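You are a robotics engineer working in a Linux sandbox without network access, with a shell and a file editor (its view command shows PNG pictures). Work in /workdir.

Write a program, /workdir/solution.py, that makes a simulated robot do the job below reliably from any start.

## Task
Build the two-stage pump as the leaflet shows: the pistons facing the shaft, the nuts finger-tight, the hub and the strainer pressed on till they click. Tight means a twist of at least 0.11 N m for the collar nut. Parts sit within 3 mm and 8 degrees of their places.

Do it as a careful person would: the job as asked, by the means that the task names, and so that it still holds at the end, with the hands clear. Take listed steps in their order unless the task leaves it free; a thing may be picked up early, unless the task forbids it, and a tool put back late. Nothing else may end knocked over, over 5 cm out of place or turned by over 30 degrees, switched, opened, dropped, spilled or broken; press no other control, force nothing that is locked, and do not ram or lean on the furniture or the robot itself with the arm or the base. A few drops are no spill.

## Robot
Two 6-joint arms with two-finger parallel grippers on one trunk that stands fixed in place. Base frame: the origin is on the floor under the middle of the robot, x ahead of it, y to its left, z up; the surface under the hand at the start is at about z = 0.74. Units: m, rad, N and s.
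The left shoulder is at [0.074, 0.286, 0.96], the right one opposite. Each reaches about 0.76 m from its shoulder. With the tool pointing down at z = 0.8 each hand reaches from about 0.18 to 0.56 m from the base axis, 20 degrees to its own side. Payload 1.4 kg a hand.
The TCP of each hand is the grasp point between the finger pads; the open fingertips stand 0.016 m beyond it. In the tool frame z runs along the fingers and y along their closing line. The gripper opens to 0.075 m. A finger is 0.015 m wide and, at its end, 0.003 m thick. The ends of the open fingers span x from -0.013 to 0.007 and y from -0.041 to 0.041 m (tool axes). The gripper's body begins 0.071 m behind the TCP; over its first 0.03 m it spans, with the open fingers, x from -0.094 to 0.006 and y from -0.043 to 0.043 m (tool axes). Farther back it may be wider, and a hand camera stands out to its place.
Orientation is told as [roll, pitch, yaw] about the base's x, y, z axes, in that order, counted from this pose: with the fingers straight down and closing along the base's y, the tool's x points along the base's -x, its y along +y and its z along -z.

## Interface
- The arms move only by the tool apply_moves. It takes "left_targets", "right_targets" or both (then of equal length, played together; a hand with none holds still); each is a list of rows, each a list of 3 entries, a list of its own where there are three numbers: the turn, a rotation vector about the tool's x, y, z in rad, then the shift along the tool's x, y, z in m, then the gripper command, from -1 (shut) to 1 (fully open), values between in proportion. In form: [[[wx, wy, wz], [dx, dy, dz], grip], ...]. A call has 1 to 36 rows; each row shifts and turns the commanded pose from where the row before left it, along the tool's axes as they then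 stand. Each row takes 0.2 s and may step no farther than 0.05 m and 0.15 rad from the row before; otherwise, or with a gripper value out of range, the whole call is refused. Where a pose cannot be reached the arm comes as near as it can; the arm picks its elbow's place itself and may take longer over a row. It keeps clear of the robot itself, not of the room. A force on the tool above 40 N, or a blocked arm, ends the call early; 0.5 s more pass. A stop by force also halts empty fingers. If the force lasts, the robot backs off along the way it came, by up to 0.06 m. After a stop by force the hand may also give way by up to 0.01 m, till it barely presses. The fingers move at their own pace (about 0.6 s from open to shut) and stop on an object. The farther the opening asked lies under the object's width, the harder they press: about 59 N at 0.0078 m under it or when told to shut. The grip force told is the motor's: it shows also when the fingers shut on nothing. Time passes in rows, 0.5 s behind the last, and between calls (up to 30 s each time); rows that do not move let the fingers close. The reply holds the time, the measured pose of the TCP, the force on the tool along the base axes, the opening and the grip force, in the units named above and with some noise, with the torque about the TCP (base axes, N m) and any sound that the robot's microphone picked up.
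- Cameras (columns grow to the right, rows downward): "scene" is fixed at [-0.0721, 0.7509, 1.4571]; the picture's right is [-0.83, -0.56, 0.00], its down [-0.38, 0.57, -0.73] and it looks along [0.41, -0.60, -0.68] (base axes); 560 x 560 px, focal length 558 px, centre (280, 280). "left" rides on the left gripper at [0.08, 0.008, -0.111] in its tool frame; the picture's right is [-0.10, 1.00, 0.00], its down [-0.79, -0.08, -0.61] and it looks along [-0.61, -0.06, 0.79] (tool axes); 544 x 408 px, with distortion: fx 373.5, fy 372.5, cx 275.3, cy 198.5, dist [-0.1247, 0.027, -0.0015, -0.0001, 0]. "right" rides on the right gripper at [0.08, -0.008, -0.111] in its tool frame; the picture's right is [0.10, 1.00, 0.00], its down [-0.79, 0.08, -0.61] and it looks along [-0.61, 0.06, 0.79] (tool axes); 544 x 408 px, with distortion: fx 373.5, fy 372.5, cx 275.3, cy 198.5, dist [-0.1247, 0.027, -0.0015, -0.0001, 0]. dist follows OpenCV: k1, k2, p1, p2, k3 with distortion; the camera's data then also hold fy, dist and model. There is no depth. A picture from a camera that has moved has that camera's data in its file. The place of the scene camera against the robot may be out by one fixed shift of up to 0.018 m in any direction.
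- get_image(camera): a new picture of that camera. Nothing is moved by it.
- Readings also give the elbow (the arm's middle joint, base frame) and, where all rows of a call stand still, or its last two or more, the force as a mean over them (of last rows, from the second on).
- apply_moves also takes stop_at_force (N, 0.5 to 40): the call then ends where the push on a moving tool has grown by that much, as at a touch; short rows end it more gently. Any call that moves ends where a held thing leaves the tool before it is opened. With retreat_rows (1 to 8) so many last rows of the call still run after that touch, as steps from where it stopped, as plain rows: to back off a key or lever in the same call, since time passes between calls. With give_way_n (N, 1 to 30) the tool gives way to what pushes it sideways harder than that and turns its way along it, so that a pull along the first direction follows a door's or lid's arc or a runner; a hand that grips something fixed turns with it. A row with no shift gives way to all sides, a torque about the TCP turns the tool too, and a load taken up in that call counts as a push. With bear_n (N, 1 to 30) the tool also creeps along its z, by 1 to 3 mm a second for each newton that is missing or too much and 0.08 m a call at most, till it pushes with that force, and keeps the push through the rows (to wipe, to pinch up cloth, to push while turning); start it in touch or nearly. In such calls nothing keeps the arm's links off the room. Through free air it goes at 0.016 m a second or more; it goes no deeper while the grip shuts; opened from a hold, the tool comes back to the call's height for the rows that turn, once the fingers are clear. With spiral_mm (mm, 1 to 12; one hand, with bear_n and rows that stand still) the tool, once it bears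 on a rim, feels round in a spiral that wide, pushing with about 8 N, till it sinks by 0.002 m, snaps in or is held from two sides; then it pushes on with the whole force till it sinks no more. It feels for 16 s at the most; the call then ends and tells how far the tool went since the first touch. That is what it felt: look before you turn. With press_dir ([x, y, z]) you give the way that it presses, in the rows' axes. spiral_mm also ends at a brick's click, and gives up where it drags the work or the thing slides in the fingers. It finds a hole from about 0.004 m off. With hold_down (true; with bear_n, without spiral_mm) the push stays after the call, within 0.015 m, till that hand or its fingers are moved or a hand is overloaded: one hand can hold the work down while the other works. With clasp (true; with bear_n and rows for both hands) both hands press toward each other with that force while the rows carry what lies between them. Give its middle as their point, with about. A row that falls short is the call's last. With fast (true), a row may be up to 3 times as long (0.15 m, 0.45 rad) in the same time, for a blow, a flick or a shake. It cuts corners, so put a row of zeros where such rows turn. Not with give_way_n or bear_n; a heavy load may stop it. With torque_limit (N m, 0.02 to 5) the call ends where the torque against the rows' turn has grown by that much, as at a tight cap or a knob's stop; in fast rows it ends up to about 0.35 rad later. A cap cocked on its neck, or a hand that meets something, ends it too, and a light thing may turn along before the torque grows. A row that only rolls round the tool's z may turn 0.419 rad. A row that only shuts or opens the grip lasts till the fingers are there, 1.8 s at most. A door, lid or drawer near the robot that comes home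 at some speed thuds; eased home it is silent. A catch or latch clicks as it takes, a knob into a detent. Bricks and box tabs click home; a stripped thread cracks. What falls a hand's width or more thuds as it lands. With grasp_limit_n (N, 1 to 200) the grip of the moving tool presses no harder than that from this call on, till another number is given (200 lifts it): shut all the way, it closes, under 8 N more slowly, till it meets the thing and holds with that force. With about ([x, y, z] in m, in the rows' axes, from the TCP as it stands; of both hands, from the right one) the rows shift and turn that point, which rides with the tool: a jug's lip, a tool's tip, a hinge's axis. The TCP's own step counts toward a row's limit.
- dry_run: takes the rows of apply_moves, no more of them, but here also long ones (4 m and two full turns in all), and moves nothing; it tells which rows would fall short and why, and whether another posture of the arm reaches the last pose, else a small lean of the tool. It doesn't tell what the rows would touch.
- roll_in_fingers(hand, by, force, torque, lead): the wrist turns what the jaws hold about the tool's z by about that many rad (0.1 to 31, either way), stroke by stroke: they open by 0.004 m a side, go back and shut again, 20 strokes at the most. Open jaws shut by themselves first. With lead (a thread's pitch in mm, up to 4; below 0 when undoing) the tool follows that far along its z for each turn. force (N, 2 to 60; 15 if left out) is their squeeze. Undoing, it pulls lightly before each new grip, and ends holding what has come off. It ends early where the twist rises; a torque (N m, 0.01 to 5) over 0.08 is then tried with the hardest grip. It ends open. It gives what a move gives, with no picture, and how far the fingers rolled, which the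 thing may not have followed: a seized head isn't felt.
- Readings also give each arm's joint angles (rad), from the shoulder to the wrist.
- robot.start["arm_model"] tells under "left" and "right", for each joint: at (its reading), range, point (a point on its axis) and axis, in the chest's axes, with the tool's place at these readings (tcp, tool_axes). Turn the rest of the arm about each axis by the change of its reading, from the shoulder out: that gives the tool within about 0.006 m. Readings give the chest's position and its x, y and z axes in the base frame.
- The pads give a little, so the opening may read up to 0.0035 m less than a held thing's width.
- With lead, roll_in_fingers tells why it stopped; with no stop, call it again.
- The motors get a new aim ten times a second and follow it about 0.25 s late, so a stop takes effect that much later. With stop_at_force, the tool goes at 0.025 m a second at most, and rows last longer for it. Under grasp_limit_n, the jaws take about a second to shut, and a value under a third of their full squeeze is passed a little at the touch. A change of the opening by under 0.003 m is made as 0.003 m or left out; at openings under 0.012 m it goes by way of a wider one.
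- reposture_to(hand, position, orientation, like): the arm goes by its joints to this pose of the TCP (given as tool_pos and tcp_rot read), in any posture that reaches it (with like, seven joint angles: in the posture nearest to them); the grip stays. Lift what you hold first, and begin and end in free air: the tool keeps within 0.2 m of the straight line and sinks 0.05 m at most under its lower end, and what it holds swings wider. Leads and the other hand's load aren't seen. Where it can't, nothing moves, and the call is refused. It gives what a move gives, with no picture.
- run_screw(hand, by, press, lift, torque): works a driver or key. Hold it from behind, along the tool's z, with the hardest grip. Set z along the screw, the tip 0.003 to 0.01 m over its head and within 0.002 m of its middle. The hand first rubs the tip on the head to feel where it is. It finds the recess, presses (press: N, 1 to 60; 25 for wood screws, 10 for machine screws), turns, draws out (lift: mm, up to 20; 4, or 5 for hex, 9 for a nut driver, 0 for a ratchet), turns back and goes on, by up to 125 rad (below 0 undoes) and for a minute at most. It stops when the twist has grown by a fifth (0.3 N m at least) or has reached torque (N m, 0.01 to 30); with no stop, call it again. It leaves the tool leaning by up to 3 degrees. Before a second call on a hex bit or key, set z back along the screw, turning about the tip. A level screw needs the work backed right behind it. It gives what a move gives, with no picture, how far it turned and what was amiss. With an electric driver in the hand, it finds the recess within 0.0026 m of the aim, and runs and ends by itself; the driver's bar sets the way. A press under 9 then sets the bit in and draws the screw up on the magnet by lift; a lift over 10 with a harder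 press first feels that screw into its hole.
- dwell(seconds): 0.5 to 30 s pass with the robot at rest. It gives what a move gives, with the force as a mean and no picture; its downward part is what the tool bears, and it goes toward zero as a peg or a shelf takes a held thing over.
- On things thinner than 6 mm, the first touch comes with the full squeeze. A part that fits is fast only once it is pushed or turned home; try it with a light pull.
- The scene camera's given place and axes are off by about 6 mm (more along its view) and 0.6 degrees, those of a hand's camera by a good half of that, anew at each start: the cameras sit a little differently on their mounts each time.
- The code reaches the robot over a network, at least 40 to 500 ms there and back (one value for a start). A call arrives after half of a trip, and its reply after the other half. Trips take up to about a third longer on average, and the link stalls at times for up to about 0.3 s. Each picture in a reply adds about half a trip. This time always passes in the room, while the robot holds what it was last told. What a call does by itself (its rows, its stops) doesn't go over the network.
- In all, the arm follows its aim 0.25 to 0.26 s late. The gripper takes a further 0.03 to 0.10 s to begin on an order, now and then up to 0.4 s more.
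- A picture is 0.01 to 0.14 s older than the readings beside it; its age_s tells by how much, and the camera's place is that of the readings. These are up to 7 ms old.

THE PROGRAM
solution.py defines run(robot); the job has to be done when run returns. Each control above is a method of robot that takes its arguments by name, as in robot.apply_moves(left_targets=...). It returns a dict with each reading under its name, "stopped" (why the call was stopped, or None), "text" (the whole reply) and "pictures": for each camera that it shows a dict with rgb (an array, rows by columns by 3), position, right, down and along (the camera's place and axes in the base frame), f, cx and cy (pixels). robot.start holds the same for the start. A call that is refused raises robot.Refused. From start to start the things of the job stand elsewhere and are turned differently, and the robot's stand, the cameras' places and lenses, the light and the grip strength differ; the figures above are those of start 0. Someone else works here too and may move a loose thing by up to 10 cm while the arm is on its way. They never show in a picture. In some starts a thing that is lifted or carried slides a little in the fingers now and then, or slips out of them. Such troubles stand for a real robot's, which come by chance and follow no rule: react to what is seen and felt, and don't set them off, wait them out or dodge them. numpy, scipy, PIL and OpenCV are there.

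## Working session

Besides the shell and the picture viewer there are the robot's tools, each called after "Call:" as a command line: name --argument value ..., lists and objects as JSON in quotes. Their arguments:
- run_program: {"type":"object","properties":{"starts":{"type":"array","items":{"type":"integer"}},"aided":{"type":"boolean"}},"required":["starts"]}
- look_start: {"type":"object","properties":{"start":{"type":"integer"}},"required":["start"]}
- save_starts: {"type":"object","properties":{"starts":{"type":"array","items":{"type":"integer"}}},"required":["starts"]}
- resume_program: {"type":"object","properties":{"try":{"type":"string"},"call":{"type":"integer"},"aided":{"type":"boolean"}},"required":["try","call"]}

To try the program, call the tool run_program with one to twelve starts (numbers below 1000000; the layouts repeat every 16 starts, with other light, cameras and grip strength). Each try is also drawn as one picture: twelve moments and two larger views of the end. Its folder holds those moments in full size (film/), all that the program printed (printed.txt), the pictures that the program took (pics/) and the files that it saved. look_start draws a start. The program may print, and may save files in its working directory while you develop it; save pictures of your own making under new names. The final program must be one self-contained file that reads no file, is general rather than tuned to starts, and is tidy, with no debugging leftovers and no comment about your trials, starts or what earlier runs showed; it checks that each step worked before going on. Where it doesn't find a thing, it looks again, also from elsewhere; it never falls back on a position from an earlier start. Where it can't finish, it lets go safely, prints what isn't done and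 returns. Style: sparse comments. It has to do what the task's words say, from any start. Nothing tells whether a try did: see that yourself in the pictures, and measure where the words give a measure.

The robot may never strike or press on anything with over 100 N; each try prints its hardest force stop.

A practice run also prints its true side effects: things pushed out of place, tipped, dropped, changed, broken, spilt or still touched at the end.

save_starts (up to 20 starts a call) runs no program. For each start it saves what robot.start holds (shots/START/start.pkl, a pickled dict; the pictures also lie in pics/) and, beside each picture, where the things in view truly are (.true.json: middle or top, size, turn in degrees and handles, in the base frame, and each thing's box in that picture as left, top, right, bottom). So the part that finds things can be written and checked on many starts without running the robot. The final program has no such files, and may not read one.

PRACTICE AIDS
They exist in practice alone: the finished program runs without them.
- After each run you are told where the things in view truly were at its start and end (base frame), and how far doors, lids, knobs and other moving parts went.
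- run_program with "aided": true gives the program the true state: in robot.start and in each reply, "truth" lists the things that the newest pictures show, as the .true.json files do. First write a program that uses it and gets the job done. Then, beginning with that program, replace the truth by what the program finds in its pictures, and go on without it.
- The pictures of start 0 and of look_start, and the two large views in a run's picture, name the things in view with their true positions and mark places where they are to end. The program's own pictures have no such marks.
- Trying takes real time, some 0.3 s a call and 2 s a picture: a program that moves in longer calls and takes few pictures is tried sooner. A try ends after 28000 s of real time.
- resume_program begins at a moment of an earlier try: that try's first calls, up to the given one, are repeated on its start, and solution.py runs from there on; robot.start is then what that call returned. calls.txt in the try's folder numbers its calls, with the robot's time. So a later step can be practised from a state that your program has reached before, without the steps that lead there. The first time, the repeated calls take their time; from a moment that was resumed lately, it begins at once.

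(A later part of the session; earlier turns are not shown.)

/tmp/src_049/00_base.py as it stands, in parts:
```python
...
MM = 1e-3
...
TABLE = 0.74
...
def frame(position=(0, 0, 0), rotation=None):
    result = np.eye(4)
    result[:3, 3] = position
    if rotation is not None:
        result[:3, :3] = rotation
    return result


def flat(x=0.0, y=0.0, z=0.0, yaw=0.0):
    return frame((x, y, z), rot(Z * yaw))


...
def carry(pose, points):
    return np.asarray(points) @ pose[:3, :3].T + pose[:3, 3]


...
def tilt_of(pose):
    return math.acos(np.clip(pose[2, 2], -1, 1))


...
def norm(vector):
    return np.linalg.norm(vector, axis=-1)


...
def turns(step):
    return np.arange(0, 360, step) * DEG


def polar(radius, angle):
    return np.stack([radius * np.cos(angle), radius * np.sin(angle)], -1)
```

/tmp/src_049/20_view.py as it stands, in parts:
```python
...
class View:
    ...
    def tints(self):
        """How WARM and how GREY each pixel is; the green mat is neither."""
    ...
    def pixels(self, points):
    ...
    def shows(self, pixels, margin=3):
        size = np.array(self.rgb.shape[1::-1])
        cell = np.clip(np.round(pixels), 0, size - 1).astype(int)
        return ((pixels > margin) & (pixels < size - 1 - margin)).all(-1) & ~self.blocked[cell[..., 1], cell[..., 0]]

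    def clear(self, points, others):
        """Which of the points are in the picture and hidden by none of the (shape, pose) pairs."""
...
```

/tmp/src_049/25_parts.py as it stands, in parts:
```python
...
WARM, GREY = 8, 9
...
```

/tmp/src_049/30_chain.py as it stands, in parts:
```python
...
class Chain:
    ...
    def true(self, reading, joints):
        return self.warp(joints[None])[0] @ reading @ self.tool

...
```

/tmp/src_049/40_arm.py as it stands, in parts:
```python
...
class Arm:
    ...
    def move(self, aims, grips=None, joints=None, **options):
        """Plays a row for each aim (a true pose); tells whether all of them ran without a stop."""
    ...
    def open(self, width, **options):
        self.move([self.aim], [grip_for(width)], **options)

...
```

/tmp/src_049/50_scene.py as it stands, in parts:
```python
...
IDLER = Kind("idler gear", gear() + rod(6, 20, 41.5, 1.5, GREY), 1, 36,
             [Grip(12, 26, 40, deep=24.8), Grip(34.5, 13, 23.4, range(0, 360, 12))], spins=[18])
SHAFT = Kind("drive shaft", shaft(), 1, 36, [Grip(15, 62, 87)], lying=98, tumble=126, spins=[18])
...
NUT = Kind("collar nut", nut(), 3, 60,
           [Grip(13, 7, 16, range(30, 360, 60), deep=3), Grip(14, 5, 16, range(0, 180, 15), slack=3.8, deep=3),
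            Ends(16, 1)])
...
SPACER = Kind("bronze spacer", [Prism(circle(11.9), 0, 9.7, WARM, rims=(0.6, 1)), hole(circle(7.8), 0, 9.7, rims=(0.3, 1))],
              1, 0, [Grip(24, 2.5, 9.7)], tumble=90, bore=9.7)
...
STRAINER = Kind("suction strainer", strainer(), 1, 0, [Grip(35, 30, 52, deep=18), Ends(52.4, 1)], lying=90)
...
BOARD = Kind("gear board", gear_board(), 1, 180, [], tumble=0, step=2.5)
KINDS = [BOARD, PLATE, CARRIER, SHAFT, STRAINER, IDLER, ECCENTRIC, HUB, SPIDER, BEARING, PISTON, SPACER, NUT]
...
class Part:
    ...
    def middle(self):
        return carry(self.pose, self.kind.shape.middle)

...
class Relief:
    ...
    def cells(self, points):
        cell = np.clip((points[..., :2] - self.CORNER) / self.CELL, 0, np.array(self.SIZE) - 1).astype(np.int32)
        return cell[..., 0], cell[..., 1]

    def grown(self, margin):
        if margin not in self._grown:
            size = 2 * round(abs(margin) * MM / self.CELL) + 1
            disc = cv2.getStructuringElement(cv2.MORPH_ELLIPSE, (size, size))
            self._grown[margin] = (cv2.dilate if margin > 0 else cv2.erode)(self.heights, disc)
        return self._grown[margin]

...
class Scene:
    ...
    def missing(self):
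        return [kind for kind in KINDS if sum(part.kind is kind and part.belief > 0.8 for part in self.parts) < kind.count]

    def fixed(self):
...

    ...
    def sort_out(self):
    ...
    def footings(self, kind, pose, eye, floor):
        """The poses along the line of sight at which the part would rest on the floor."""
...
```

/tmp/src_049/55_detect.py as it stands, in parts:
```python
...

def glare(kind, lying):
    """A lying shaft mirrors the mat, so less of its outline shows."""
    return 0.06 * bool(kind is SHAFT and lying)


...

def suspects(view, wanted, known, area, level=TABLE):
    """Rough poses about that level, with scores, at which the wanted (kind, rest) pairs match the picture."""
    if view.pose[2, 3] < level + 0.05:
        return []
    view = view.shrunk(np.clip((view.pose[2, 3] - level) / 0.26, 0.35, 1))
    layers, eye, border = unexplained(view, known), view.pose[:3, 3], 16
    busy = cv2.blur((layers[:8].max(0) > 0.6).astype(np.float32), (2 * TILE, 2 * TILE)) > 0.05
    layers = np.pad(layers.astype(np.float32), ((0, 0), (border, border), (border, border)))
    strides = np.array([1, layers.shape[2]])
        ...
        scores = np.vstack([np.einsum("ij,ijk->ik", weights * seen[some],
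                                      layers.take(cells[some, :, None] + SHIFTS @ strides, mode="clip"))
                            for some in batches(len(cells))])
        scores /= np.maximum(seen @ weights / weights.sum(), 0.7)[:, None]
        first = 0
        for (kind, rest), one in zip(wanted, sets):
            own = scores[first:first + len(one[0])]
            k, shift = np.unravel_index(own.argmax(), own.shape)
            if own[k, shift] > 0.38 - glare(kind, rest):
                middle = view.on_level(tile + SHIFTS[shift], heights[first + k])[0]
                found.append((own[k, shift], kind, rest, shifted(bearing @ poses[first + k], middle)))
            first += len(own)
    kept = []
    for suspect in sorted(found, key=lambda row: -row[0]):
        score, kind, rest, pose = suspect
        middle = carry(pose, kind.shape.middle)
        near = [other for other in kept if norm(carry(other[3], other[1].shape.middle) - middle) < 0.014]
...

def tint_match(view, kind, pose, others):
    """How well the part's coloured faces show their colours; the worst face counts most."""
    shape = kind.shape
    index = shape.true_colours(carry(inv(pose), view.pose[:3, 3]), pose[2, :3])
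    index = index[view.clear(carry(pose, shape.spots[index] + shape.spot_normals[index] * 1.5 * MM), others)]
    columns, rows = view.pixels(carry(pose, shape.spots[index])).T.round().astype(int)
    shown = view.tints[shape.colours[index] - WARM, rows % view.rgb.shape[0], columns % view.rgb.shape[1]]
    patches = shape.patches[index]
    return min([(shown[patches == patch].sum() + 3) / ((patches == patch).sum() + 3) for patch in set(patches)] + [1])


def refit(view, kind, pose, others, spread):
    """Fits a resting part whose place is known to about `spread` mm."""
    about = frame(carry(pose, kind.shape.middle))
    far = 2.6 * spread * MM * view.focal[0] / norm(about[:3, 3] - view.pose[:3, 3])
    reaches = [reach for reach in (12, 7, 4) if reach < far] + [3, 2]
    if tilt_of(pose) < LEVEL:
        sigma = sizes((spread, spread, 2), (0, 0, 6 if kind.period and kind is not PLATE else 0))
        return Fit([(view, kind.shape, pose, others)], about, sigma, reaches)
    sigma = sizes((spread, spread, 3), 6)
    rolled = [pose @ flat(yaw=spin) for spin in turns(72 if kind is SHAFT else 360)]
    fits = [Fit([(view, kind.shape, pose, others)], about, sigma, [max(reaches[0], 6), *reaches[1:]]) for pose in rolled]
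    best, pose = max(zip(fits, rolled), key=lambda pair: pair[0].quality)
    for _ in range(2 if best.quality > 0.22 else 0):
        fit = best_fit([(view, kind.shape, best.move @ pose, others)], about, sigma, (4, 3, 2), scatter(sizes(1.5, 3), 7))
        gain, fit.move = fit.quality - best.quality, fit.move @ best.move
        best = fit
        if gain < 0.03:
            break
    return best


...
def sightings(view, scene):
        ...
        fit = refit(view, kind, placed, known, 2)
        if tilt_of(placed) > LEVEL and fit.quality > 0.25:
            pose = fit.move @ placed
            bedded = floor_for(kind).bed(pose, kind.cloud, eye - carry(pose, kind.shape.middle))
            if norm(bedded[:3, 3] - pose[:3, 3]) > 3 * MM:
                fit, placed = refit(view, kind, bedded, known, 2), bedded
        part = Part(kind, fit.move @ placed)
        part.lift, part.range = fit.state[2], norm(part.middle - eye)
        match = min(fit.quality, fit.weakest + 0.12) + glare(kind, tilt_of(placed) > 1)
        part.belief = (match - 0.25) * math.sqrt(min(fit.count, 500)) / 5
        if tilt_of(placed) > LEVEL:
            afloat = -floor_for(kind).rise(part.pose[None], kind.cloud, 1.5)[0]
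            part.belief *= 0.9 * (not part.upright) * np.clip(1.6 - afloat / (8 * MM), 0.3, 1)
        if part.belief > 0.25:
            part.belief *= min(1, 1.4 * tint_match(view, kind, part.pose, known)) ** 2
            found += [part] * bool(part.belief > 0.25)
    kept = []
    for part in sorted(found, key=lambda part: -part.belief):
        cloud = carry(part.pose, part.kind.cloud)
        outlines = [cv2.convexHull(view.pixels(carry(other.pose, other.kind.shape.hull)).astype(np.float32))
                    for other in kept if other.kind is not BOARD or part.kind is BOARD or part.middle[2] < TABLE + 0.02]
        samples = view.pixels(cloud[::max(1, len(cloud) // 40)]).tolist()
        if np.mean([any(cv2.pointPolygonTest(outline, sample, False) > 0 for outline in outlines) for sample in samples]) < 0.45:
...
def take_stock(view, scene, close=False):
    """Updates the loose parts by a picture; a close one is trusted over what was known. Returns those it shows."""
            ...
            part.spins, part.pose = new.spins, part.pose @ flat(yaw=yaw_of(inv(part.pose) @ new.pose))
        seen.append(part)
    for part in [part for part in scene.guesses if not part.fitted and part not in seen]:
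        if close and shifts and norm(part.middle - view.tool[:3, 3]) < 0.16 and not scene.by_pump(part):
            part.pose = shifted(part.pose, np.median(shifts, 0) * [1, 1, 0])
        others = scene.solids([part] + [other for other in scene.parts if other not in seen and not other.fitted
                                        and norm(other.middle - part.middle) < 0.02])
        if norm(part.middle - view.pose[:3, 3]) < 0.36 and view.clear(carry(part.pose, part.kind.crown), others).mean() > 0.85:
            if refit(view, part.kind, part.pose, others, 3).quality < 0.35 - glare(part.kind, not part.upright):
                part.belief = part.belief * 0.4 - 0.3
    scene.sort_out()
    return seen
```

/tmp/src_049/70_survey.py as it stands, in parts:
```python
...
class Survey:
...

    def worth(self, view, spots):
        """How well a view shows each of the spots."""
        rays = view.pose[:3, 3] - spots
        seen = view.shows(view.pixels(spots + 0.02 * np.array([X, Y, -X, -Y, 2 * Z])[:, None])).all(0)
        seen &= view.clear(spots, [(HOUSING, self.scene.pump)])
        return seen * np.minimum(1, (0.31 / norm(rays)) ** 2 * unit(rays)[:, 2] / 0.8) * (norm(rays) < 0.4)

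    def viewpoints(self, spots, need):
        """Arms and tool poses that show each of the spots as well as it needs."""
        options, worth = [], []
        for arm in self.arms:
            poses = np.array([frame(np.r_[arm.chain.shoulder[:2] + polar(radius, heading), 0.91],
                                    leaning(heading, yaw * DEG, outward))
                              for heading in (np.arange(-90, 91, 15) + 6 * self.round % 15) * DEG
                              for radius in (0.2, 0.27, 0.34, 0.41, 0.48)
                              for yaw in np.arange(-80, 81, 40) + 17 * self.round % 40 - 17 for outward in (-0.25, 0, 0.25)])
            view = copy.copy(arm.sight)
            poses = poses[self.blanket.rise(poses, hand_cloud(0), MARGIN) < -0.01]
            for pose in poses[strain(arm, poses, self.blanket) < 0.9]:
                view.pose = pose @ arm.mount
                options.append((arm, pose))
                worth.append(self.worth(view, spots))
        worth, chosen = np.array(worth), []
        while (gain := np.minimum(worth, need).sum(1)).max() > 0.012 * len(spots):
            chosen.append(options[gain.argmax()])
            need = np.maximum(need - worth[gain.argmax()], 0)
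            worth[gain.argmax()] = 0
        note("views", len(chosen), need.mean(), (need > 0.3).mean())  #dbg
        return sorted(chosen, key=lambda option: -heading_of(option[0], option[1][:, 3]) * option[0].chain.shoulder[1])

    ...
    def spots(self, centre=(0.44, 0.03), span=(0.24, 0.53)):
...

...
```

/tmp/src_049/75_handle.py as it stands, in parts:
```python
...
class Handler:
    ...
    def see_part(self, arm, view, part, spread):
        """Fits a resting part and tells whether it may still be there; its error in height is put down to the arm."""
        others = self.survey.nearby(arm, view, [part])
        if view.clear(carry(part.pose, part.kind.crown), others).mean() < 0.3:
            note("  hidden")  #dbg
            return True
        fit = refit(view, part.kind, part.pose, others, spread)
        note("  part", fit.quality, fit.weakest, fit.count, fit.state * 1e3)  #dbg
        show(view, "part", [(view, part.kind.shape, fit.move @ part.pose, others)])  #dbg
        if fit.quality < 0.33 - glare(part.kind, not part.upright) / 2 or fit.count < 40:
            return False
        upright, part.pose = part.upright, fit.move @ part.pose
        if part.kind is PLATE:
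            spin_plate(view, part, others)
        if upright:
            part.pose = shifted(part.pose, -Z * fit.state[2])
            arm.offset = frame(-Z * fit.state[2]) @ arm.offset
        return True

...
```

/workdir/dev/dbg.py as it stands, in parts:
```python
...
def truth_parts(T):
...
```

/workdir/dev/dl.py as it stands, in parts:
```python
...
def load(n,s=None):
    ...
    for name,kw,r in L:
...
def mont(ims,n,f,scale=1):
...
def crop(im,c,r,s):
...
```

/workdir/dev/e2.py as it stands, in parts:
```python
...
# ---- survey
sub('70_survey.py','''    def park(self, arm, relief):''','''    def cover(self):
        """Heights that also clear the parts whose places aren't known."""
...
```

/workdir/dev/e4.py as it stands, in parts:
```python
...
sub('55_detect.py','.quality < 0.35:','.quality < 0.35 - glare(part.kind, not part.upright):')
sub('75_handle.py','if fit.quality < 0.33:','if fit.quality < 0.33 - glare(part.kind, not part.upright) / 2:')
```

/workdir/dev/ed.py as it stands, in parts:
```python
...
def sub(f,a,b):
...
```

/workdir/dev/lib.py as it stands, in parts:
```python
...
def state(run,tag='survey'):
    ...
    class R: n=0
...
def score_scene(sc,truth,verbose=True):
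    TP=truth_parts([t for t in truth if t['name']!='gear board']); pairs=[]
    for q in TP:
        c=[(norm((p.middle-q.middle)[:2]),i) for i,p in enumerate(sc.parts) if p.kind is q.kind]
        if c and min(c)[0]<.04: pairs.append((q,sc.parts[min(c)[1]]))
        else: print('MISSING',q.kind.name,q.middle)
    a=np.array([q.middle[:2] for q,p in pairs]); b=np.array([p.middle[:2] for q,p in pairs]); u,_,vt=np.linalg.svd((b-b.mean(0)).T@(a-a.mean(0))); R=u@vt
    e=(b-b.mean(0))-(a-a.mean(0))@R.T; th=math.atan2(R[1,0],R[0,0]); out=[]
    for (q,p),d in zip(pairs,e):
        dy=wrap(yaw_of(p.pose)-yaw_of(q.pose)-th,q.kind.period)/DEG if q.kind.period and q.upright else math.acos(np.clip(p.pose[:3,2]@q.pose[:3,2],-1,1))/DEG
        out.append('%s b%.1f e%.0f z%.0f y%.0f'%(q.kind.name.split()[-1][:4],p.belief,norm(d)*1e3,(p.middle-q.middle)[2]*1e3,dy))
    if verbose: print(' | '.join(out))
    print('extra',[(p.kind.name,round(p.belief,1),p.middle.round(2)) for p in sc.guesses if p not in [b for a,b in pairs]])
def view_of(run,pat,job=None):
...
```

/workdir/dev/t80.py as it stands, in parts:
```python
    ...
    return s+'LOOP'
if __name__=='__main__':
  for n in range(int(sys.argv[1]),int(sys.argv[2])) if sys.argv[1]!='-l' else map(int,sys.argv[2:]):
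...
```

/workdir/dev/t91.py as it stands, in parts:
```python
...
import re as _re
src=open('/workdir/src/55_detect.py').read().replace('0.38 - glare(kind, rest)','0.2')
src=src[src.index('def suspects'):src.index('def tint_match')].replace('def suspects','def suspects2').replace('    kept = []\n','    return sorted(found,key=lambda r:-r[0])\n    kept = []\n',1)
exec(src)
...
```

```bash
cd /workdir/dev; ls ../shots/1/pics; cat > t93.py <<'E'
from lib import *
import json
src=open('/workdir/src/55_detect.py').read().replace('0.38 - glare(kind, rest)','0.26')
src=src[src.index('def suspects'):src.index('def tint_match')].replace('def suspects','def suspects2')
exec(src)
def truth_model(run):
    job=state(run,'survey'); sc=job.scene; n=int(run.split('start')[1])%16; T={}
    for f in glob.glob('/workdir/shots/%d/pics/*.true.json'%n):
        J=json.load(open(f)); J=J if isinstance(J,list) else J.get('things',J.get('truth'))
        for t in J: T[(t['name'],tuple(np.round(t['centre'],2)))]=t
    TP=truth_parts([t for t in T.values() if t['name']!='gear board']); pairs=[]; miss=[]
    for q in TP:
        c=[(norm((p.middle-q.middle)[:2]),i) for i,p in enumerate(sc.parts) if p.kind is q.kind]
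        if c and min(c)[0]<.035: pairs.append((q,sc.parts[min(c)[1]]))
        else: miss.append(q)
    a=np.array([q.middle[:2] for q,p in pairs]); b=np.array([p.middle[:2] for q,p in pairs]); u,_,vt=np.linalg.svd((b-b.mean(0)).T@(a-a.mean(0))); R=u@vt
    M=flat(*b.mean(0),0,math.atan2(R[1,0],R[0,0]))@flat(*-a.mean(0))
    out=[p for q,p in pairs]+[Part(q.kind,M@q.pose) for q in miss]
    for p in sc.parts:
        if p not in out and sum(o.kind is p.kind for o in out)<p.kind.count: out.append(p)
    return job,out
def ring(view,scene,part):
    foot=carry(part.pose,part.kind.shape.hull); mid=part.middle
    pts=np.c_[mid[:2]+polar(norm((foot-mid)[:,:2]).max()+0.006,turns(10)),np.full(36,TABLE)]
    pts=pts[(scene.floor.grown(6)[scene.floor.cells(pts)]<TABLE+MM)]
    pts=pts[view.clear(pts,scene.fixed()+[part.solid])]
    c,r=view.pixels(pts).T.round().astype(int)
    return len(pts),float((1-view.tints.sum(0))[r,c].mean()) if len(pts) else 1
if __name__=='__main__':
  for run in sys.argv[1:]:
    job,TP=truth_model(run); sc=job.scene; last=int([l for l in open('/workdir/runs/%s/log.txt'%run) if 'STATE survey' in l][0].split()[0])
    rows=[];vis=[]; fs=[f.split('/')[-1] for f in sorted(glob.glob('/workdir/runs/%s/v/*'%run))]; first=int(fs[0][:4])
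    for n in [n for n in fs if int(n[:4])<=last and ('stock' in n or int(n[:4])==first)][:34]:
        v=view_of(run,n,job); eye=v.pose[:3,3]; known=sc.fixed(); ff=functools.cache(sc.floor_for); sc.astray=set()
        S=suspects2(v,[(k,r) for k in KINDS if k is not BOARD for r in range(k.usual)],known,sc.in_reach)
        for i,p in enumerate(TP):
            vis.append((n,i,p.kind.name,p.upright,norm(p.middle-eye),v.clear(carry(p.pose,p.kind.crown),known).mean(),v.shows(v.pixels(carry(p.pose,p.kind.cloud))).mean()))
        ranks={}
        for score,kind,rest,rough in S:
            rank=ranks[kind,rest]=ranks.get((kind,rest),-1)+1
            if rank>2 and score<0.38 or kind not in (SHAFT,NUT,STRAINER,IDLER,SPACER): continue
            for pose in sc.footings(kind,rough,eye,ff(kind)):
                fit=refit(v,kind,pose,known,2); part=Part(kind,fit.move@pose)
                d=[norm(p.middle-part.middle) if p.kind is kind and abs(p.pose[:3,2]@part.pose[:3,2])>0.9 else 1 for p in TP]
                over=min(norm(v.pixels(p.middle[None])[0]-v.pixels(part.middle[None])[0]) for p in TP)
                rows.append((n,kind.name,rest,float(score),rank,fit.quality,fit.weakest,fit.count,tint_match(v,kind,part.pose,known),*ring(v,sc,part),int(np.argmin(d)) if min(d)<0.014 else -1,over,part.middle,norm(part.middle-eye)))
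    pickle.dump((rows,vis),open('/tmp/b93_%s.pkl'%run,'wb')); print(run,len(rows),flush=True)
E
time python t93.py 050_start97
```

```text
000_left.json
000_left.png
000_left.true.json
000_right.json
000_right.png
000_right.true.json
000_scene.json
000_scene.png
000_scene.true.json
050_start97 329
real	0m44.600s
user	0m45.014s
sys	0m0.212s
```

```bash
cd /workdir/dev; R=($(cd ../runs; ls -d 042_* 043_* 047_* 050_* | grep -v 043_start65 | grep -v start97)); N=${#R[@]}; export OMP_NUM_THREADS=1 OPENBLAS_NUM_THREADS=1; (python t93.py ${R[@]:0:$((N/2))} > /tmp/a.txt 2>&1 & python t93.py ${R[@]:$((N/2))} > /tmp/b.txt 2>&1; wait); tail -n2 /tmp/a.txt /tmp/b.txt; ls /tmp/b93_* | wc -l
```

```text
Still running in the background as job /tmp/bash_jobs.1000/863359d17317 (pid 17488).
```

```bash
cd /workdir/dev; cat /tmp/bash_jobs.1000/863359d17317/stdout; cat > t94.py <<'E'
import pickle,glob,numpy as np,math,collections
np.set_printoptions(precision=2,suppress=True,linewidth=200)
R=[];V=[]
for f in glob.glob('/tmp/b93_*'):
    rows,vis=pickle.load(open(f,'rb')); run=f[9:-4]; R+=[(run,*r) for r in rows]; V+=[(run,*v) for v in vis]
P=[5,25,50,75,95]
for name,rest in (('drive shaft',0),('drive shaft',1),('collar nut',0),('suction strainer',0),('suction strainer',1),('idler gear',0),('bronze spacer',0)):
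    T={}
    for r in R:
        if r[2]==name and r[3]==rest and r[12]>=0: T[r[0],r[1],r[12]]=max(T.get((r[0],r[1],r[12]),r),r,key=lambda r:r[6])
    vis=[v for v in V if v[3]==name and v[4]==(rest==0) and v[5]<0.36 and v[6]>0.8 and v[7]>0.8]
    hit=[T[v[0],v[1],v[2]] for v in vis if (v[0],v[1],v[2]) in T]
    print(name,rest,'visible',len(vis),'cands',len(hit))
    if not hit: continue
    a=np.array([(r[4],min(r[6],r[7]+.12),r[8],r[9],r[11]) for r in hit])
    print('  true score',np.percentile(a[:,0],P),'q',np.percentile(a[:,1],P),'n',np.percentile(a[:,2],[5,50]),'tint',np.percentile(a[:,3],[5,25]),'ring',np.percentile(a[:,4],[0,2,5,25]),'rank0',np.mean([r[5]==0 for r in hit]))
    G=[r for r in R if r[2]==name and r[3]==rest and r[12]<0 and r[13]>30]
    for lo,hi in((.26,.3),(.3,.34),(.34,.38),(.38,1)):
        g=np.array([(min(r[6],r[7]+.12),r[9],r[11],r[10]) for r in G if lo<=r[4]<hi]).reshape(-1,4); t=a[(a[:,0]>=lo)&(a[:,0]<hi)]
        if len(g): 
            m=g[((g[:,2]>0.3)|(g[:,3]<5))&(g[:,1]>0.5)]
            print('   score %.2f: true %d (q>.3 %d >.35 %d) | ghosts %d q>.3 %d >.35 %d >.4 %d | on mat&tint: >.3 %d >.35 %d >.4 %d'%(lo,len(t),(t[:,1]>.3).sum(),(t[:,1]>.35).sum(),len(g),(g[:,0]>.3).sum(),(g[:,0]>.35).sum(),(g[:,0]>.4).sum(),(m[:,0]>.3).sum(),(m[:,0]>.35).sum(),(m[:,0]>.4).sum()))
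print(len({(v[0],v[1]) for v in V}),'views')
E
python t94.py
```

```text
==> /tmp/a.txt <==
043_start73 343
043_start74 163

==> /tmp/b.txt <==
050_start98 239
050_start99 339
47
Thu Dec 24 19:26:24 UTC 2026
drive shaft 0 visible 80 cands 80
  true score [0.32 0.4  0.46 0.54 0.58] q [0.35 0.42 0.44 0.49 0.53] n [292.54 370.27] tint [0.64 0.82] ring [0.33 0.45 0.66 0.99] rank0 1.0
   score 0.26: true 1 (q>.3 1 >.35 1) | ghosts 147 q>.3 1 >.35 0 >.4 0 | on mat&tint: >.3 1 >.35 0 >.4 0
   score 0.30: true 7 (q>.3 7 >.35 6) | ghosts 56 q>.3 1 >.35 0 >.4 0 | on mat&tint: >.3 1 >.35 0 >.4 0
   score 0.34: true 5 (q>.3 5 >.35 4) | ghosts 19 q>.3 1 >.35 1 >.4 0 | on mat&tint: >.3 1 >.35 1 >.4 0
   score 0.38: true 67 (q>.3 67 >.35 65) | ghosts 4 q>.3 0 >.35 0 >.4 0 | on mat&tint: >.3 0 >.35 0 >.4 0
drive shaft 1 visible 21 cands 16
  true score [0.35 0.41 0.42 0.45 0.47] q [0.34 0.37 0.4  0.52 0.56] n [342.49 368.99] tint [0.89 0.92] ring [0.75 0.8  0.87 0.96] rank0 1.0
   score 0.26: true 0 (q>.3 0 >.35 0) | ghosts 678 q>.3 16 >.35 7 >.4 3 | on mat&tint: >.3 15 >.35 7 >.4 3
   score 0.30: true 1 (q>.3 1 >.35 0) | ghosts 595 q>.3 20 >.35 6 >.4 2 | on mat&tint: >.3 17 >.35 5 >.4 2
   score 0.34: true 1 (q>.3 1 >.35 1) | ghosts 376 q>.3 11 >.35 2 >.4 0 | on mat&tint: >.3 10 >.35 2 >.4 0
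   score 0.38: true 14 (q>.3 14 >.35 12) | ghosts 111 q>.3 17 >.35 3 >.4 0 | on mat&tint: >.3 13 >.35 2 >.4 0
collar nut 0 visible 298 cands 298
  true score [0.48 0.61 0.67 0.71 0.74] q [0.5  0.58 0.62 0.65 0.69] n [116.99 143.27] tint [0.19 0.82] ring [0.   0.21 0.49 0.94] rank0 0.8322147651006712
   score 0.26: true 1 (q>.3 1 >.35 1) | ghosts 65 q>.3 13 >.35 8 >.4 2 | on mat&tint: >.3 2 >.35 1 >.4 0
   score 0.30: true 3 (q>.3 3 >.35 3) | ghosts 70 q>.3 14 >.35 7 >.4 3 | on mat&tint: >.3 0 >.35 0 >.4 0
   score 0.34: true 0 (q>.3 0 >.35 0) | ghosts 93 q>.3 8 >.35 3 >.4 0 | on mat&tint: >.3 1 >.35 0 >.4 0
   score 0.38: true 294 (q>.3 294 >.35 294) | ghosts 206 q>.3 13 >.35 3 >.4 0 | on mat&tint: >.3 4 >.35 0 >.4 0
suction strainer 0 visible 102 cands 102
  true score [0.55 0.6  0.69 0.75 0.81] q [0.55 0.59 0.63 0.66 0.69] n [211.76 263.28] tint [0.92 0.99] ring [0.12 0.61 0.75 0.99] rank0 1.0
   score 0.26: true 0 (q>.3 0 >.35 0) | ghosts 312 q>.3 3 >.35 1 >.4 0 | on mat&tint: >.3 3 >.35 1 >.4 0
   score 0.30: true 0 (q>.3 0 >.35 0) | ghosts 161 q>.3 1 >.35 1 >.4 1 | on mat&tint: >.3 1 >.35 1 >.4 1
   score 0.34: true 0 (q>.3 0 >.35 0) | ghosts 56 q>.3 2 >.35 1 >.4 0 | on mat&tint: >.3 1 >.35 1 >.4 0
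   score 0.38: true 102 (q>.3 102 >.35 102) | ghosts 17 q>.3 3 >.35 0 >.4 0 | on mat&tint: >.3 2 >.35 0 >.4 0
suction strainer 1 visible 8 cands 8
  true score [0.4  0.46 0.5  0.53 0.55] q [0.43 0.44 0.45 0.48 0.52] n [164.02 219.65] tint [0.32 0.69] ring [0.25 0.27 0.3  0.66] rank0 0.625
   score 0.26: true 0 (q>.3 0 >.35 0) | ghosts 189 q>.3 14 >.35 8 >.4 5 | on mat&tint: >.3 8 >.35 5 >.4 3
   score 0.30: true 0 (q>.3 0 >.35 0) | ghosts 367 q>.3 54 >.35 16 >.4 4 | on mat&tint: >.3 39 >.35 9 >.4 3
   score 0.34: true 0 (q>.3 0 >.35 0) | ghosts 387 q>.3 99 >.35 39 >.4 19 | on mat&tint: >.3 77 >.35 27 >.4 13
   score 0.38: true 8 (q>.3 8 >.35 8) | ghosts 1005 q>.3 546 >.35 288 >.4 163 | on mat&tint: >.3 371 >.35 203 >.4 112
idler gear 0 visible 122 cands 122
  true score [0.42 0.49 0.55 0.59 0.65] q [0.47 0.52 0.56 0.6  0.64] n [199.76 267.97] tint [0.8  0.98] ring [0.01 0.19 0.71 1.  ] rank0 1.0
   score 0.26: true 0 (q>.3 0 >.35 0) | ghosts 152 q>.3 0 >.35 0 >.4 0 | on mat&tint: >.3 0 >.35 0 >.4 0
   score 0.30: true 0 (q>.3 0 >.35 0) | ghosts 41 q>.3 0 >.35 0 >.4 0 | on mat&tint: >.3 0 >.35 0 >.4 0
   score 0.34: true 2 (q>.3 2 >.35 2) | ghosts 10 q>.3 1 >.35 1 >.4 1 | on mat&tint: >.3 0 >.35 0 >.4 0
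bronze spacer 0 visible 105 cands 105
  true score [0.75 0.8  0.83 0.85 0.88] q [0.61 0.65 0.69 0.72 0.75] n [117.31 136.2 ] tint [0.93 0.99] ring [0.27 0.37 0.58 0.91] rank0 1.0
   score 0.26: true 0 (q>.3 0 >.35 0) | ghosts 32 q>.3 5 >.35 1 >.4 1 | on mat&tint: >.3 1 >.35 0 >.4 0
   score 0.30: true 0 (q>.3 0 >.35 0) | ghosts 40 q>.3 6 >.35 2 >.4 0 | on mat&tint: >.3 0 >.35 0 >.4 0
   score 0.34: true 0 (q>.3 0 >.35 0) | ghosts 78 q>.3 0 >.35 0 >.4 0 | on mat&tint: >.3 0 >.35 0 >.4 0
   score 0.38: true 105 (q>.3 105 >.35 105) | ghosts 259 q>.3 24 >.35 2 >.4 0 | on mat&tint: >.3 14 >.35 0 >.4 0
1041 views
```

```bash
cd /workdir; python dev/vv.py 050_start97 167:part 204:part 206:part 220:part 239:part 277:part -s 0.8 -n 3
```

```text
6
```

View /workdir/tmp/v.png

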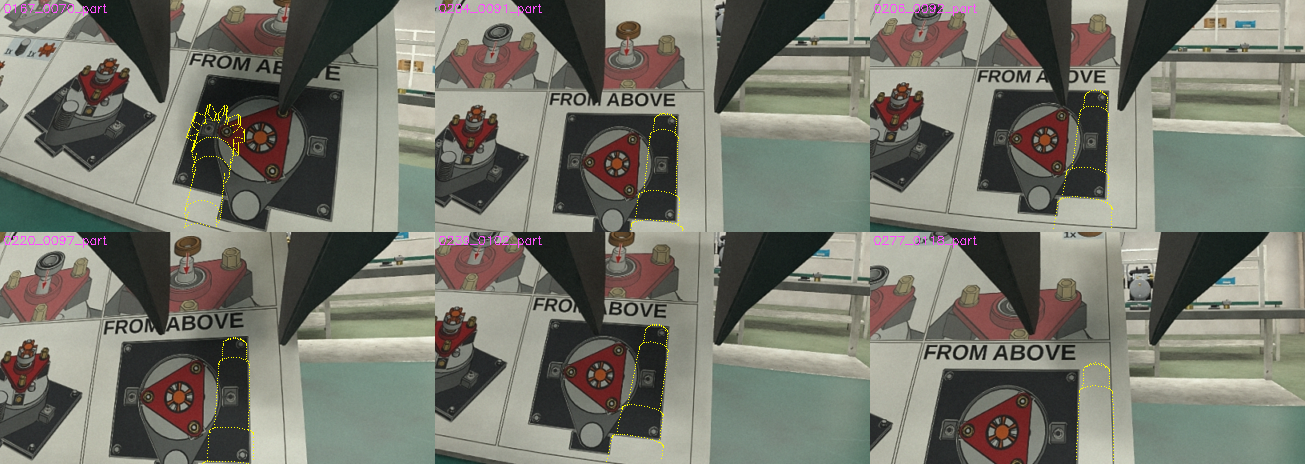

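```bash
cd /workdir/dev; cat > t95.py <<'E'
from t93 import *
R=[]
for f in glob.glob('/tmp/b93_*'):
    rows,vis=pickle.load(open(f,'rb')); run=f[9:-4]; R+=[(run,*r) for r in rows]
T=[r for r in R if r[12]>=0 and r[6]>0.4]
ims=[]
def add(r,txt):
    v=view_of(r[0],r[1]); im=crop(v.rgb,v.pixels(r[14][None])[0],40,2).copy(); cv2.putText(im,txt,(2,12),0,.4,(255,255,0),1); cv2.putText(im,r[0][-7:]+' '+r[1][:4],(2,155),0,.4,(255,255,0),1); ims.append(im)
for r in sorted(T,key=lambda r:r[11])[:16]: add(r,'ring %.2f n%d %s'%(r[11],r[10],r[2].split()[-1]))
N=[r for r in T if r[2]=='collar nut' and r[9]<0.4 and r[15]<0.36]
print(len(N),len([r for r in T if r[2]=='collar nut' and r[15]<0.36]))
import collections; print(collections.Counter(r[0] for r in N))
for r in N[::max(1,len(N)//24)][:24]: add(r,'tint %.2f q %.2f'%(r[9],r[6]))
mont(ims,8,'/workdir/tmp/v.png')
E
python t95.py
```

```text
42 334
Counter({'047_start88': 3, '050_start93': 3, '047_start86': 2, '050_start98': 2, '042_start54': 2, '050_start94': 2, '043_start66': 2, '043_start72': 2, '042_start50': 2, '042_start61': 2, '043_start70': 2, '042_start52': 2, '043_start64': 1, '047_start82': 1, '050_start96': 1, '047_start79': 1, '050_start92': 1, '047_start81': 1, '047_start80': 1, '050_start97': 1, '047_start83': 1, '047_start77': 1, '042_start59': 1, '050_start101': 1, '042_start49': 1, '042_start56': 1, '050_start102': 1, '042_start57': 1})
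```

View /workdir/tmp/v.png

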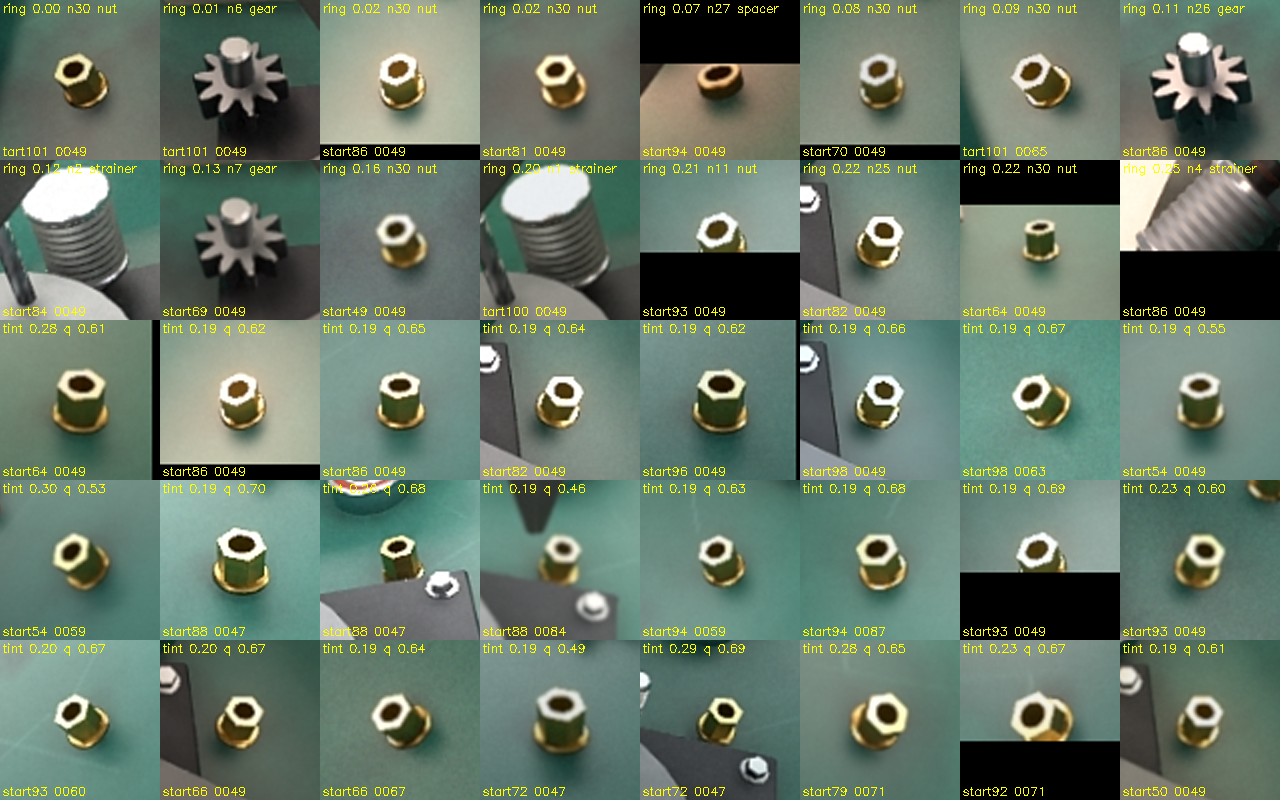

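```bash
cd /workdir/dev; grep -n "glare" ../src/*.py | cut -c1-170; grep -n -A12 "def true_colours" ../src/10_shape.py; cat > /tmp/e.py <<'E'
from ed import *
f='55_detect.py'
sub(f,'''def glare(kind, lying):
    """A lying shaft mirrors the mat, so less of its outline shows."""
    return 0.06 * bool(kind is SHAFT and lying)''','''def glare(kind):
    """The polished shaft mirrors the mat, so less of its outline shows."""
    return 0.06 * (kind is SHAFT)''')
sub(f,'0.38 - glare(kind, rest):','(0.28 if (kind, rest) == (SHAFT, 0) else 0.38 - glare(kind)):')
sub(f,'glare(kind, tilt_of(placed) > 1)','glare(kind)')
sub(f,'glare(part.kind, not part.upright)','glare(part.kind)')
sub('75_handle.py','glare(part.kind, not part.upright) / 2','glare(part.kind) * 0.7')
sub(f,'''    """How well the part's coloured faces show their colours; the worst face counts most."""''','''    """How well the part's faces show their colours; the worst counts, but as brass glints, WARM faces count as one."""''')
sub(f,'''    patches = shape.patches[index]
''','''    patches = np.where(shape.colours[index] == WARM, -1, shape.patches[index])
''')
sub(f,'''def refit(view''','''def mat_around(view, scene, part):
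    """How much of the bare table around a part looks like the mat, which isn't so for the leaflet's drawings."""
    ring = part.middle * [1, 1, 0] + np.c_[polar(max(part.kind.radius, part.kind.height / 2) + 8 * MM, turns(10)), [TABLE] * 36]
    ring = ring[scene.floor.grown(6)[scene.floor.cells(ring)] < TABLE + MM]
    columns, rows = view.pixels(ring[view.clear(ring, scene.fixed() + [part.solid])]).T.round().astype(int)
    return (1 - view.tints[:, rows, columns].sum(0)).mean() if len(rows) > 5 else 1


def refit(view''')
sub(f,'''np.clip(1.6 - afloat / (8 * MM), 0.3, 1)
''','''np.clip(1.6 - afloat / (8 * MM), 0.3, 1)
            part.belief *= min(0.2 + 3 * mat_around(view, scene, part), 1)
''')
f='70_survey.py'
sub(f,'''    def worth(self, view, spots):
        """How well a view shows each of the spots."""''','''    def worth(self, view, spots, tall=0.0):
        """How well a view shows each of the spots, with a part of that height on it."""''')
sub(f,'''        return seen * np.minimum(1,''','''        seen = seen * np.where(view.shows(view.pixels(spots + Z * tall * 0.8)), 1, 0.25)
        return seen * np.minimum(1,''')
sub(f,'''        options, worth = [], []
''','''        options, worth = [], []
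        tall = max([kind.height for kind in self.scene.missing()] * self.round + [0])
''')
sub(f,'worth.append(self.worth(view, spots))','worth.append(self.worth(view, spots, tall))')
E
PYTHONPATH=. python /tmp/e.py
```

```text
../src/55_detect.py:36:def glare(kind, lying):
../src/55_detect.py:89:            if own[k, shift] > 0.38 - glare(kind, rest):
../src/55_detect.py:197:        match = min(fit.quality, fit.weakest + 0.12) + glare(kind, tilt_of(placed) > 1)
../src/55_detect.py:246:            if refit(view, part.kind, part.pose, others, 3).quality < 0.35 - glare(part.kind, not part.upright):
../src/75_handle.py:22:        if fit.quality < 0.33 - glare(part.kind, not part.upright) / 2 or fit.count < 40:
171:    def true_colours(self, eye, up):
172-        """Indices of the spots that are seen from the eye and don't mirror the ground."""
173-        rays = unit(eye - self.spots)
174-        facing = (rays * self.spot_normals).sum(1)
175-        index = np.flatnonzero((facing > 0.25) & ((2 * facing[:, None] * self.spot_normals - rays) @ up > 0.1))
176-        return index[~self.hides(self.spots[index] + self.spot_normals[index] * 2 * self.cell, eye)]
177-
178-    def skin(self, step):
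179-        """Points all over the surface, about `step` mm apart."""
180-        cells = np.argwhere(self.voxels & ~binary_erosion(self.voxels))
181-        points = np.vstack([self.points, (cells - 0.5) * self.cell + self.low])
182-        boxes = ((points - self.low) / (step * MM)).astype(int) @ [1, 1000, 1000000]
183-        return points[np.unique(boxes, return_index=True)[1]]
```

```bash
cd /workdir/dev; cat > /tmp/e.py <<'E'
from ed import *
sub('70_survey.py','tall = max([kind.height for kind in self.scene.missing()] * self.round + [0])','tall = max((kind.height for kind in self.scene.missing()), default=0) if self.round else 0')
E
PYTHONPATH=. python /tmp/e.py; cat > t96.py <<'E'
from t93 import *
R=[]
for f in glob.glob('/tmp/b93_*'):
    rows,vis=pickle.load(open(f,'rb')); run=f[9:-4]; R+=[(run,*r) for r in rows]
N=[r for r in R if r[2]=='collar nut' and r[6]>0.38 and r[15]<0.36]
out=[]
for r in N:
    v=view_of(r[0],r[1]); pose=frame(r[14]-NUT.shape.middle); out.append((r[12]>=0,r[13],r[6],r[9],tint_match(v,NUT,pose,[])))
a=np.array(out,float); P=[2,5,10,25,50]
t=a[a[:,0]>0]; print('true old',np.percentile(t[:,3],P),'new',np.percentile(t[:,4],P))
g=a[(a[:,0]==0)&(a[:,1]>30)]; print('ghost',len(g),np.c_[g[:,2:]][np.argsort(-g[:,4])].round(2).tolist())
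E
python t96.py
```

```text
true old [0.19 0.19 0.27 0.84 0.95] new [0.36 0.42 0.48 0.86 0.95]
ghost 0 []
```

```bash
cd /workdir/dev; cat > /tmp/e.py <<'E'
from ed import *
f='55_detect.py'
sub(f,'''    """How well the part's faces show their colours; the worst counts, but as brass glints, WARM faces count as one."""''','''    """How well the part's faces show their colours. The worst face counts; of a nut, whose top glints, the best."""''')
sub(f,'''    patches = np.where(shape.colours[index] == WARM, -1, shape.patches[index])
    return min([(shown[patches == patch].sum() + 3) / ((patches == patch).sum() + 3) for patch in set(patches)] + [1])
''','''    patches = shape.patches[index]
    scores = [(shown[patches == patch].sum() + 3) / ((patches == patch).sum() + 3) for patch in set(patches)]
    return (max if kind is NUT else min)(scores, default=1)
''')
E
PYTHONPATH=. python /tmp/e.py; python t96.py; cat > t97.py <<'E'
from t93 import *
if os.environ.get('OLD'):
    exec(open('/tmp/src_049/55_detect.py').read())
else: exec(open('/workdir/src/55_detect.py').read())
for run in sys.argv[1:]:
    job,TP=truth_model(run); sc=job.scene; last=int([l for l in open('/workdir/runs/%s/log.txt'%run) if 'STATE survey' in l][0].split()[0])
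    sc.guesses=[]; sc.astray=set(); sc.sort_out()
    fs=[f.split('/')[-1] for f in sorted(glob.glob('/workdir/runs/%s/v/*'%run))]; first=int(fs[0][:4]); t=time.time(); done=None; k=0
    for k,n in enumerate([n for n in fs if int(n[:4])<=last and ('stock' in n or int(n[:4])==first)]):
        v=view_of(run,n,job); take_stock(v,sc)
        if not sc.missing(): done=k; break
    bad=[(p.kind.name,round(float(p.belief),1),p.middle.round(2).tolist()) for p in sc.parts if not any(q.kind is p.kind and norm(q.middle-p.middle)<0.02 for q in TP)]
    gh=[p for p in sc.guesses if p not in sc.parts and p.belief>0.8]
    print(run,'done',done,'of',k,'missing',[x.name for x in sc.missing()],'wrong',bad,'strong extras',[(p.kind.name.split()[-1],round(float(p.belief),1)) for p in gh],'t %.1f'%((time.time()-t)/(k+1)),flush=True)
E
R=($(cd ../runs; ls -d 042_* 043_* 047_* 050_* | grep -v 043_start65)); N=${#R[@]}; export OMP_NUM_THREADS=1 OPENBLAS_NUM_THREADS=1; (python t97.py ${R[@]:0:$((N/2))} > /tmp/a.txt 2>&1 & python t97.py ${R[@]:$((N/2))} > /tmp/b.txt 2>&1; wait); cat /tmp/a.txt /tmp/b.txt > /tmp/stock_new.txt; cut -c1-190 /tmp/stock_new.txt
```

```text
true old [0.19 0.19 0.27 0.84 0.95] new [0.8  0.88 0.91 0.96 1.  ]
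ghost 0 []
Still running in the background as job /tmp/bash_jobs.1000/0db3f28b0537 (pid 17659).
```

```bash
cut -c1-170 /tmp/stock_new.txt | sed 's/missing \[\] wrong \[\] //; s/strong extras/x/'
```

```text
042_start49 done 29 of 29 x [('carrier', 3.8)] t 1.9
042_start50 done 18 of 18 missing [] wrong [('bearing carrier', 5.0, [0.56, 0.46, 0.75])] x [] t 1.2
042_start52 done 15 of 15 x [] t 1.2
042_start53 done 15 of 15 missing [] wrong [('bearing carrier', 3.5, [0.51, 0.44, 0.75])] x [] t 0.9
042_start54 done 16 of 16 x [] t 1.2
042_start55 done 18 of 18 x [] t 0.9
042_start56 done 18 of 18 x [] t 1.0
042_start57 done 18 of 18 x [('carrier', 2.1)] t 1.4
042_start59 done 17 of 17 x [('carrier', 2.0)] t 1.2
042_start60 done 15 of 15 x [] t 1.3
042_start61 done 15 of 15 x [] t 1.2
042_start62 done 15 of 15 x [] t 1.5
043_start63 done 20 of 20 x [] t 1.3
043_start64 done 17 of 17 x [('carrier', 1.9)] t 1.1
043_start66 done 15 of 15 missing [] wrong [('bearing carrier', 5.0, [0.56, 0.46, 0.75])] x [] t 1.3
043_start67 done 15 of 15 x [('carrier', 2.0)] t 1.1
043_start68 done 15 of 15 x [] t 1.6
043_start69 done 15 of 15 x [] t 1.1
043_start70 done 17 of 17 x [('strainer', 1.1)] t 1.2
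043_start71 done 14 of 14 x [] t 1.2
043_start72 done 16 of 16 x [] t 1.2
043_start73 done 34 of 34 x [('carrier', 3.5)] t 1.5
043_start74 done 14 of 14 x [] t 1.1
047_start75 done 30 of 30 x [('carrier', 2.2), ('carrier', 2.0)] t 1.4
047_start76 done 31 of 31 x [('carrier', 3.2), ('strainer', 1.5)] t 1.3
047_start77 done 18 of 18 x [('strainer', 1.0), ('strainer', 0.8)] t 1.3
047_start79 done 17 of 17 x [('carrier', 2.0)] t 1.2
047_start80 done 26 of 26 x [('carrier', 1.3)] t 1.1
047_start81 done 16 of 16 x [] t 1.2
047_start82 done 15 of 15 missing [] wrong [('bearing carrier', 1.9, [0.56, 0.46, 0.75])] x [] t 1.1
047_start83 done 23 of 23 x [('carrier', 1.9), ('carrier', 1.9)] t 1.1
047_start84 done 14 of 14 x [] t 1.4
047_start86 done 16 of 16 x [] t 1.4
047_start88 done 15 of 15 x [] t 1.3
047_start90 done 19 of 19 x [('carrier', 1.7)] t 1.0
050_start100 done 15 of 15 x [] t 1.3
050_start101 done 15 of 15 x [] t 1.0
050_start102 done 18 of 18 x [('carrier', 1.6)] t 1.1
050_start91 done 17 of 17 missing [] wrong [('bearing carrier', 1.7, [0.42, 0.41, 0.75])] x [('carrier', 1.6)] t 1.1
050_start92 done 18 of 18 x [('spacer', 0.9)] t 1.2
050_start93 done 14 of 14 x [] t 1.0
050_start94 done 28 of 28 x [] t 1.2
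050_start95 done 27 of 27 x [('carrier', 5.0)] t 1.3
050_start96 done 17 of 17 x [('carrier', 2.0)] t 1.3
050_start97 done 23 of 23 x [] t 1.1
050_start98 done 13 of 13 missing [] wrong [('bearing carrier', 5.0, [0.56, 0.46, 0.75])] x [] t 1.4
050_start99 done 34 of 34 x [('carrier', 2.0), ('strainer', 0.9), ('carrier', 2.0)] t 1.5
```

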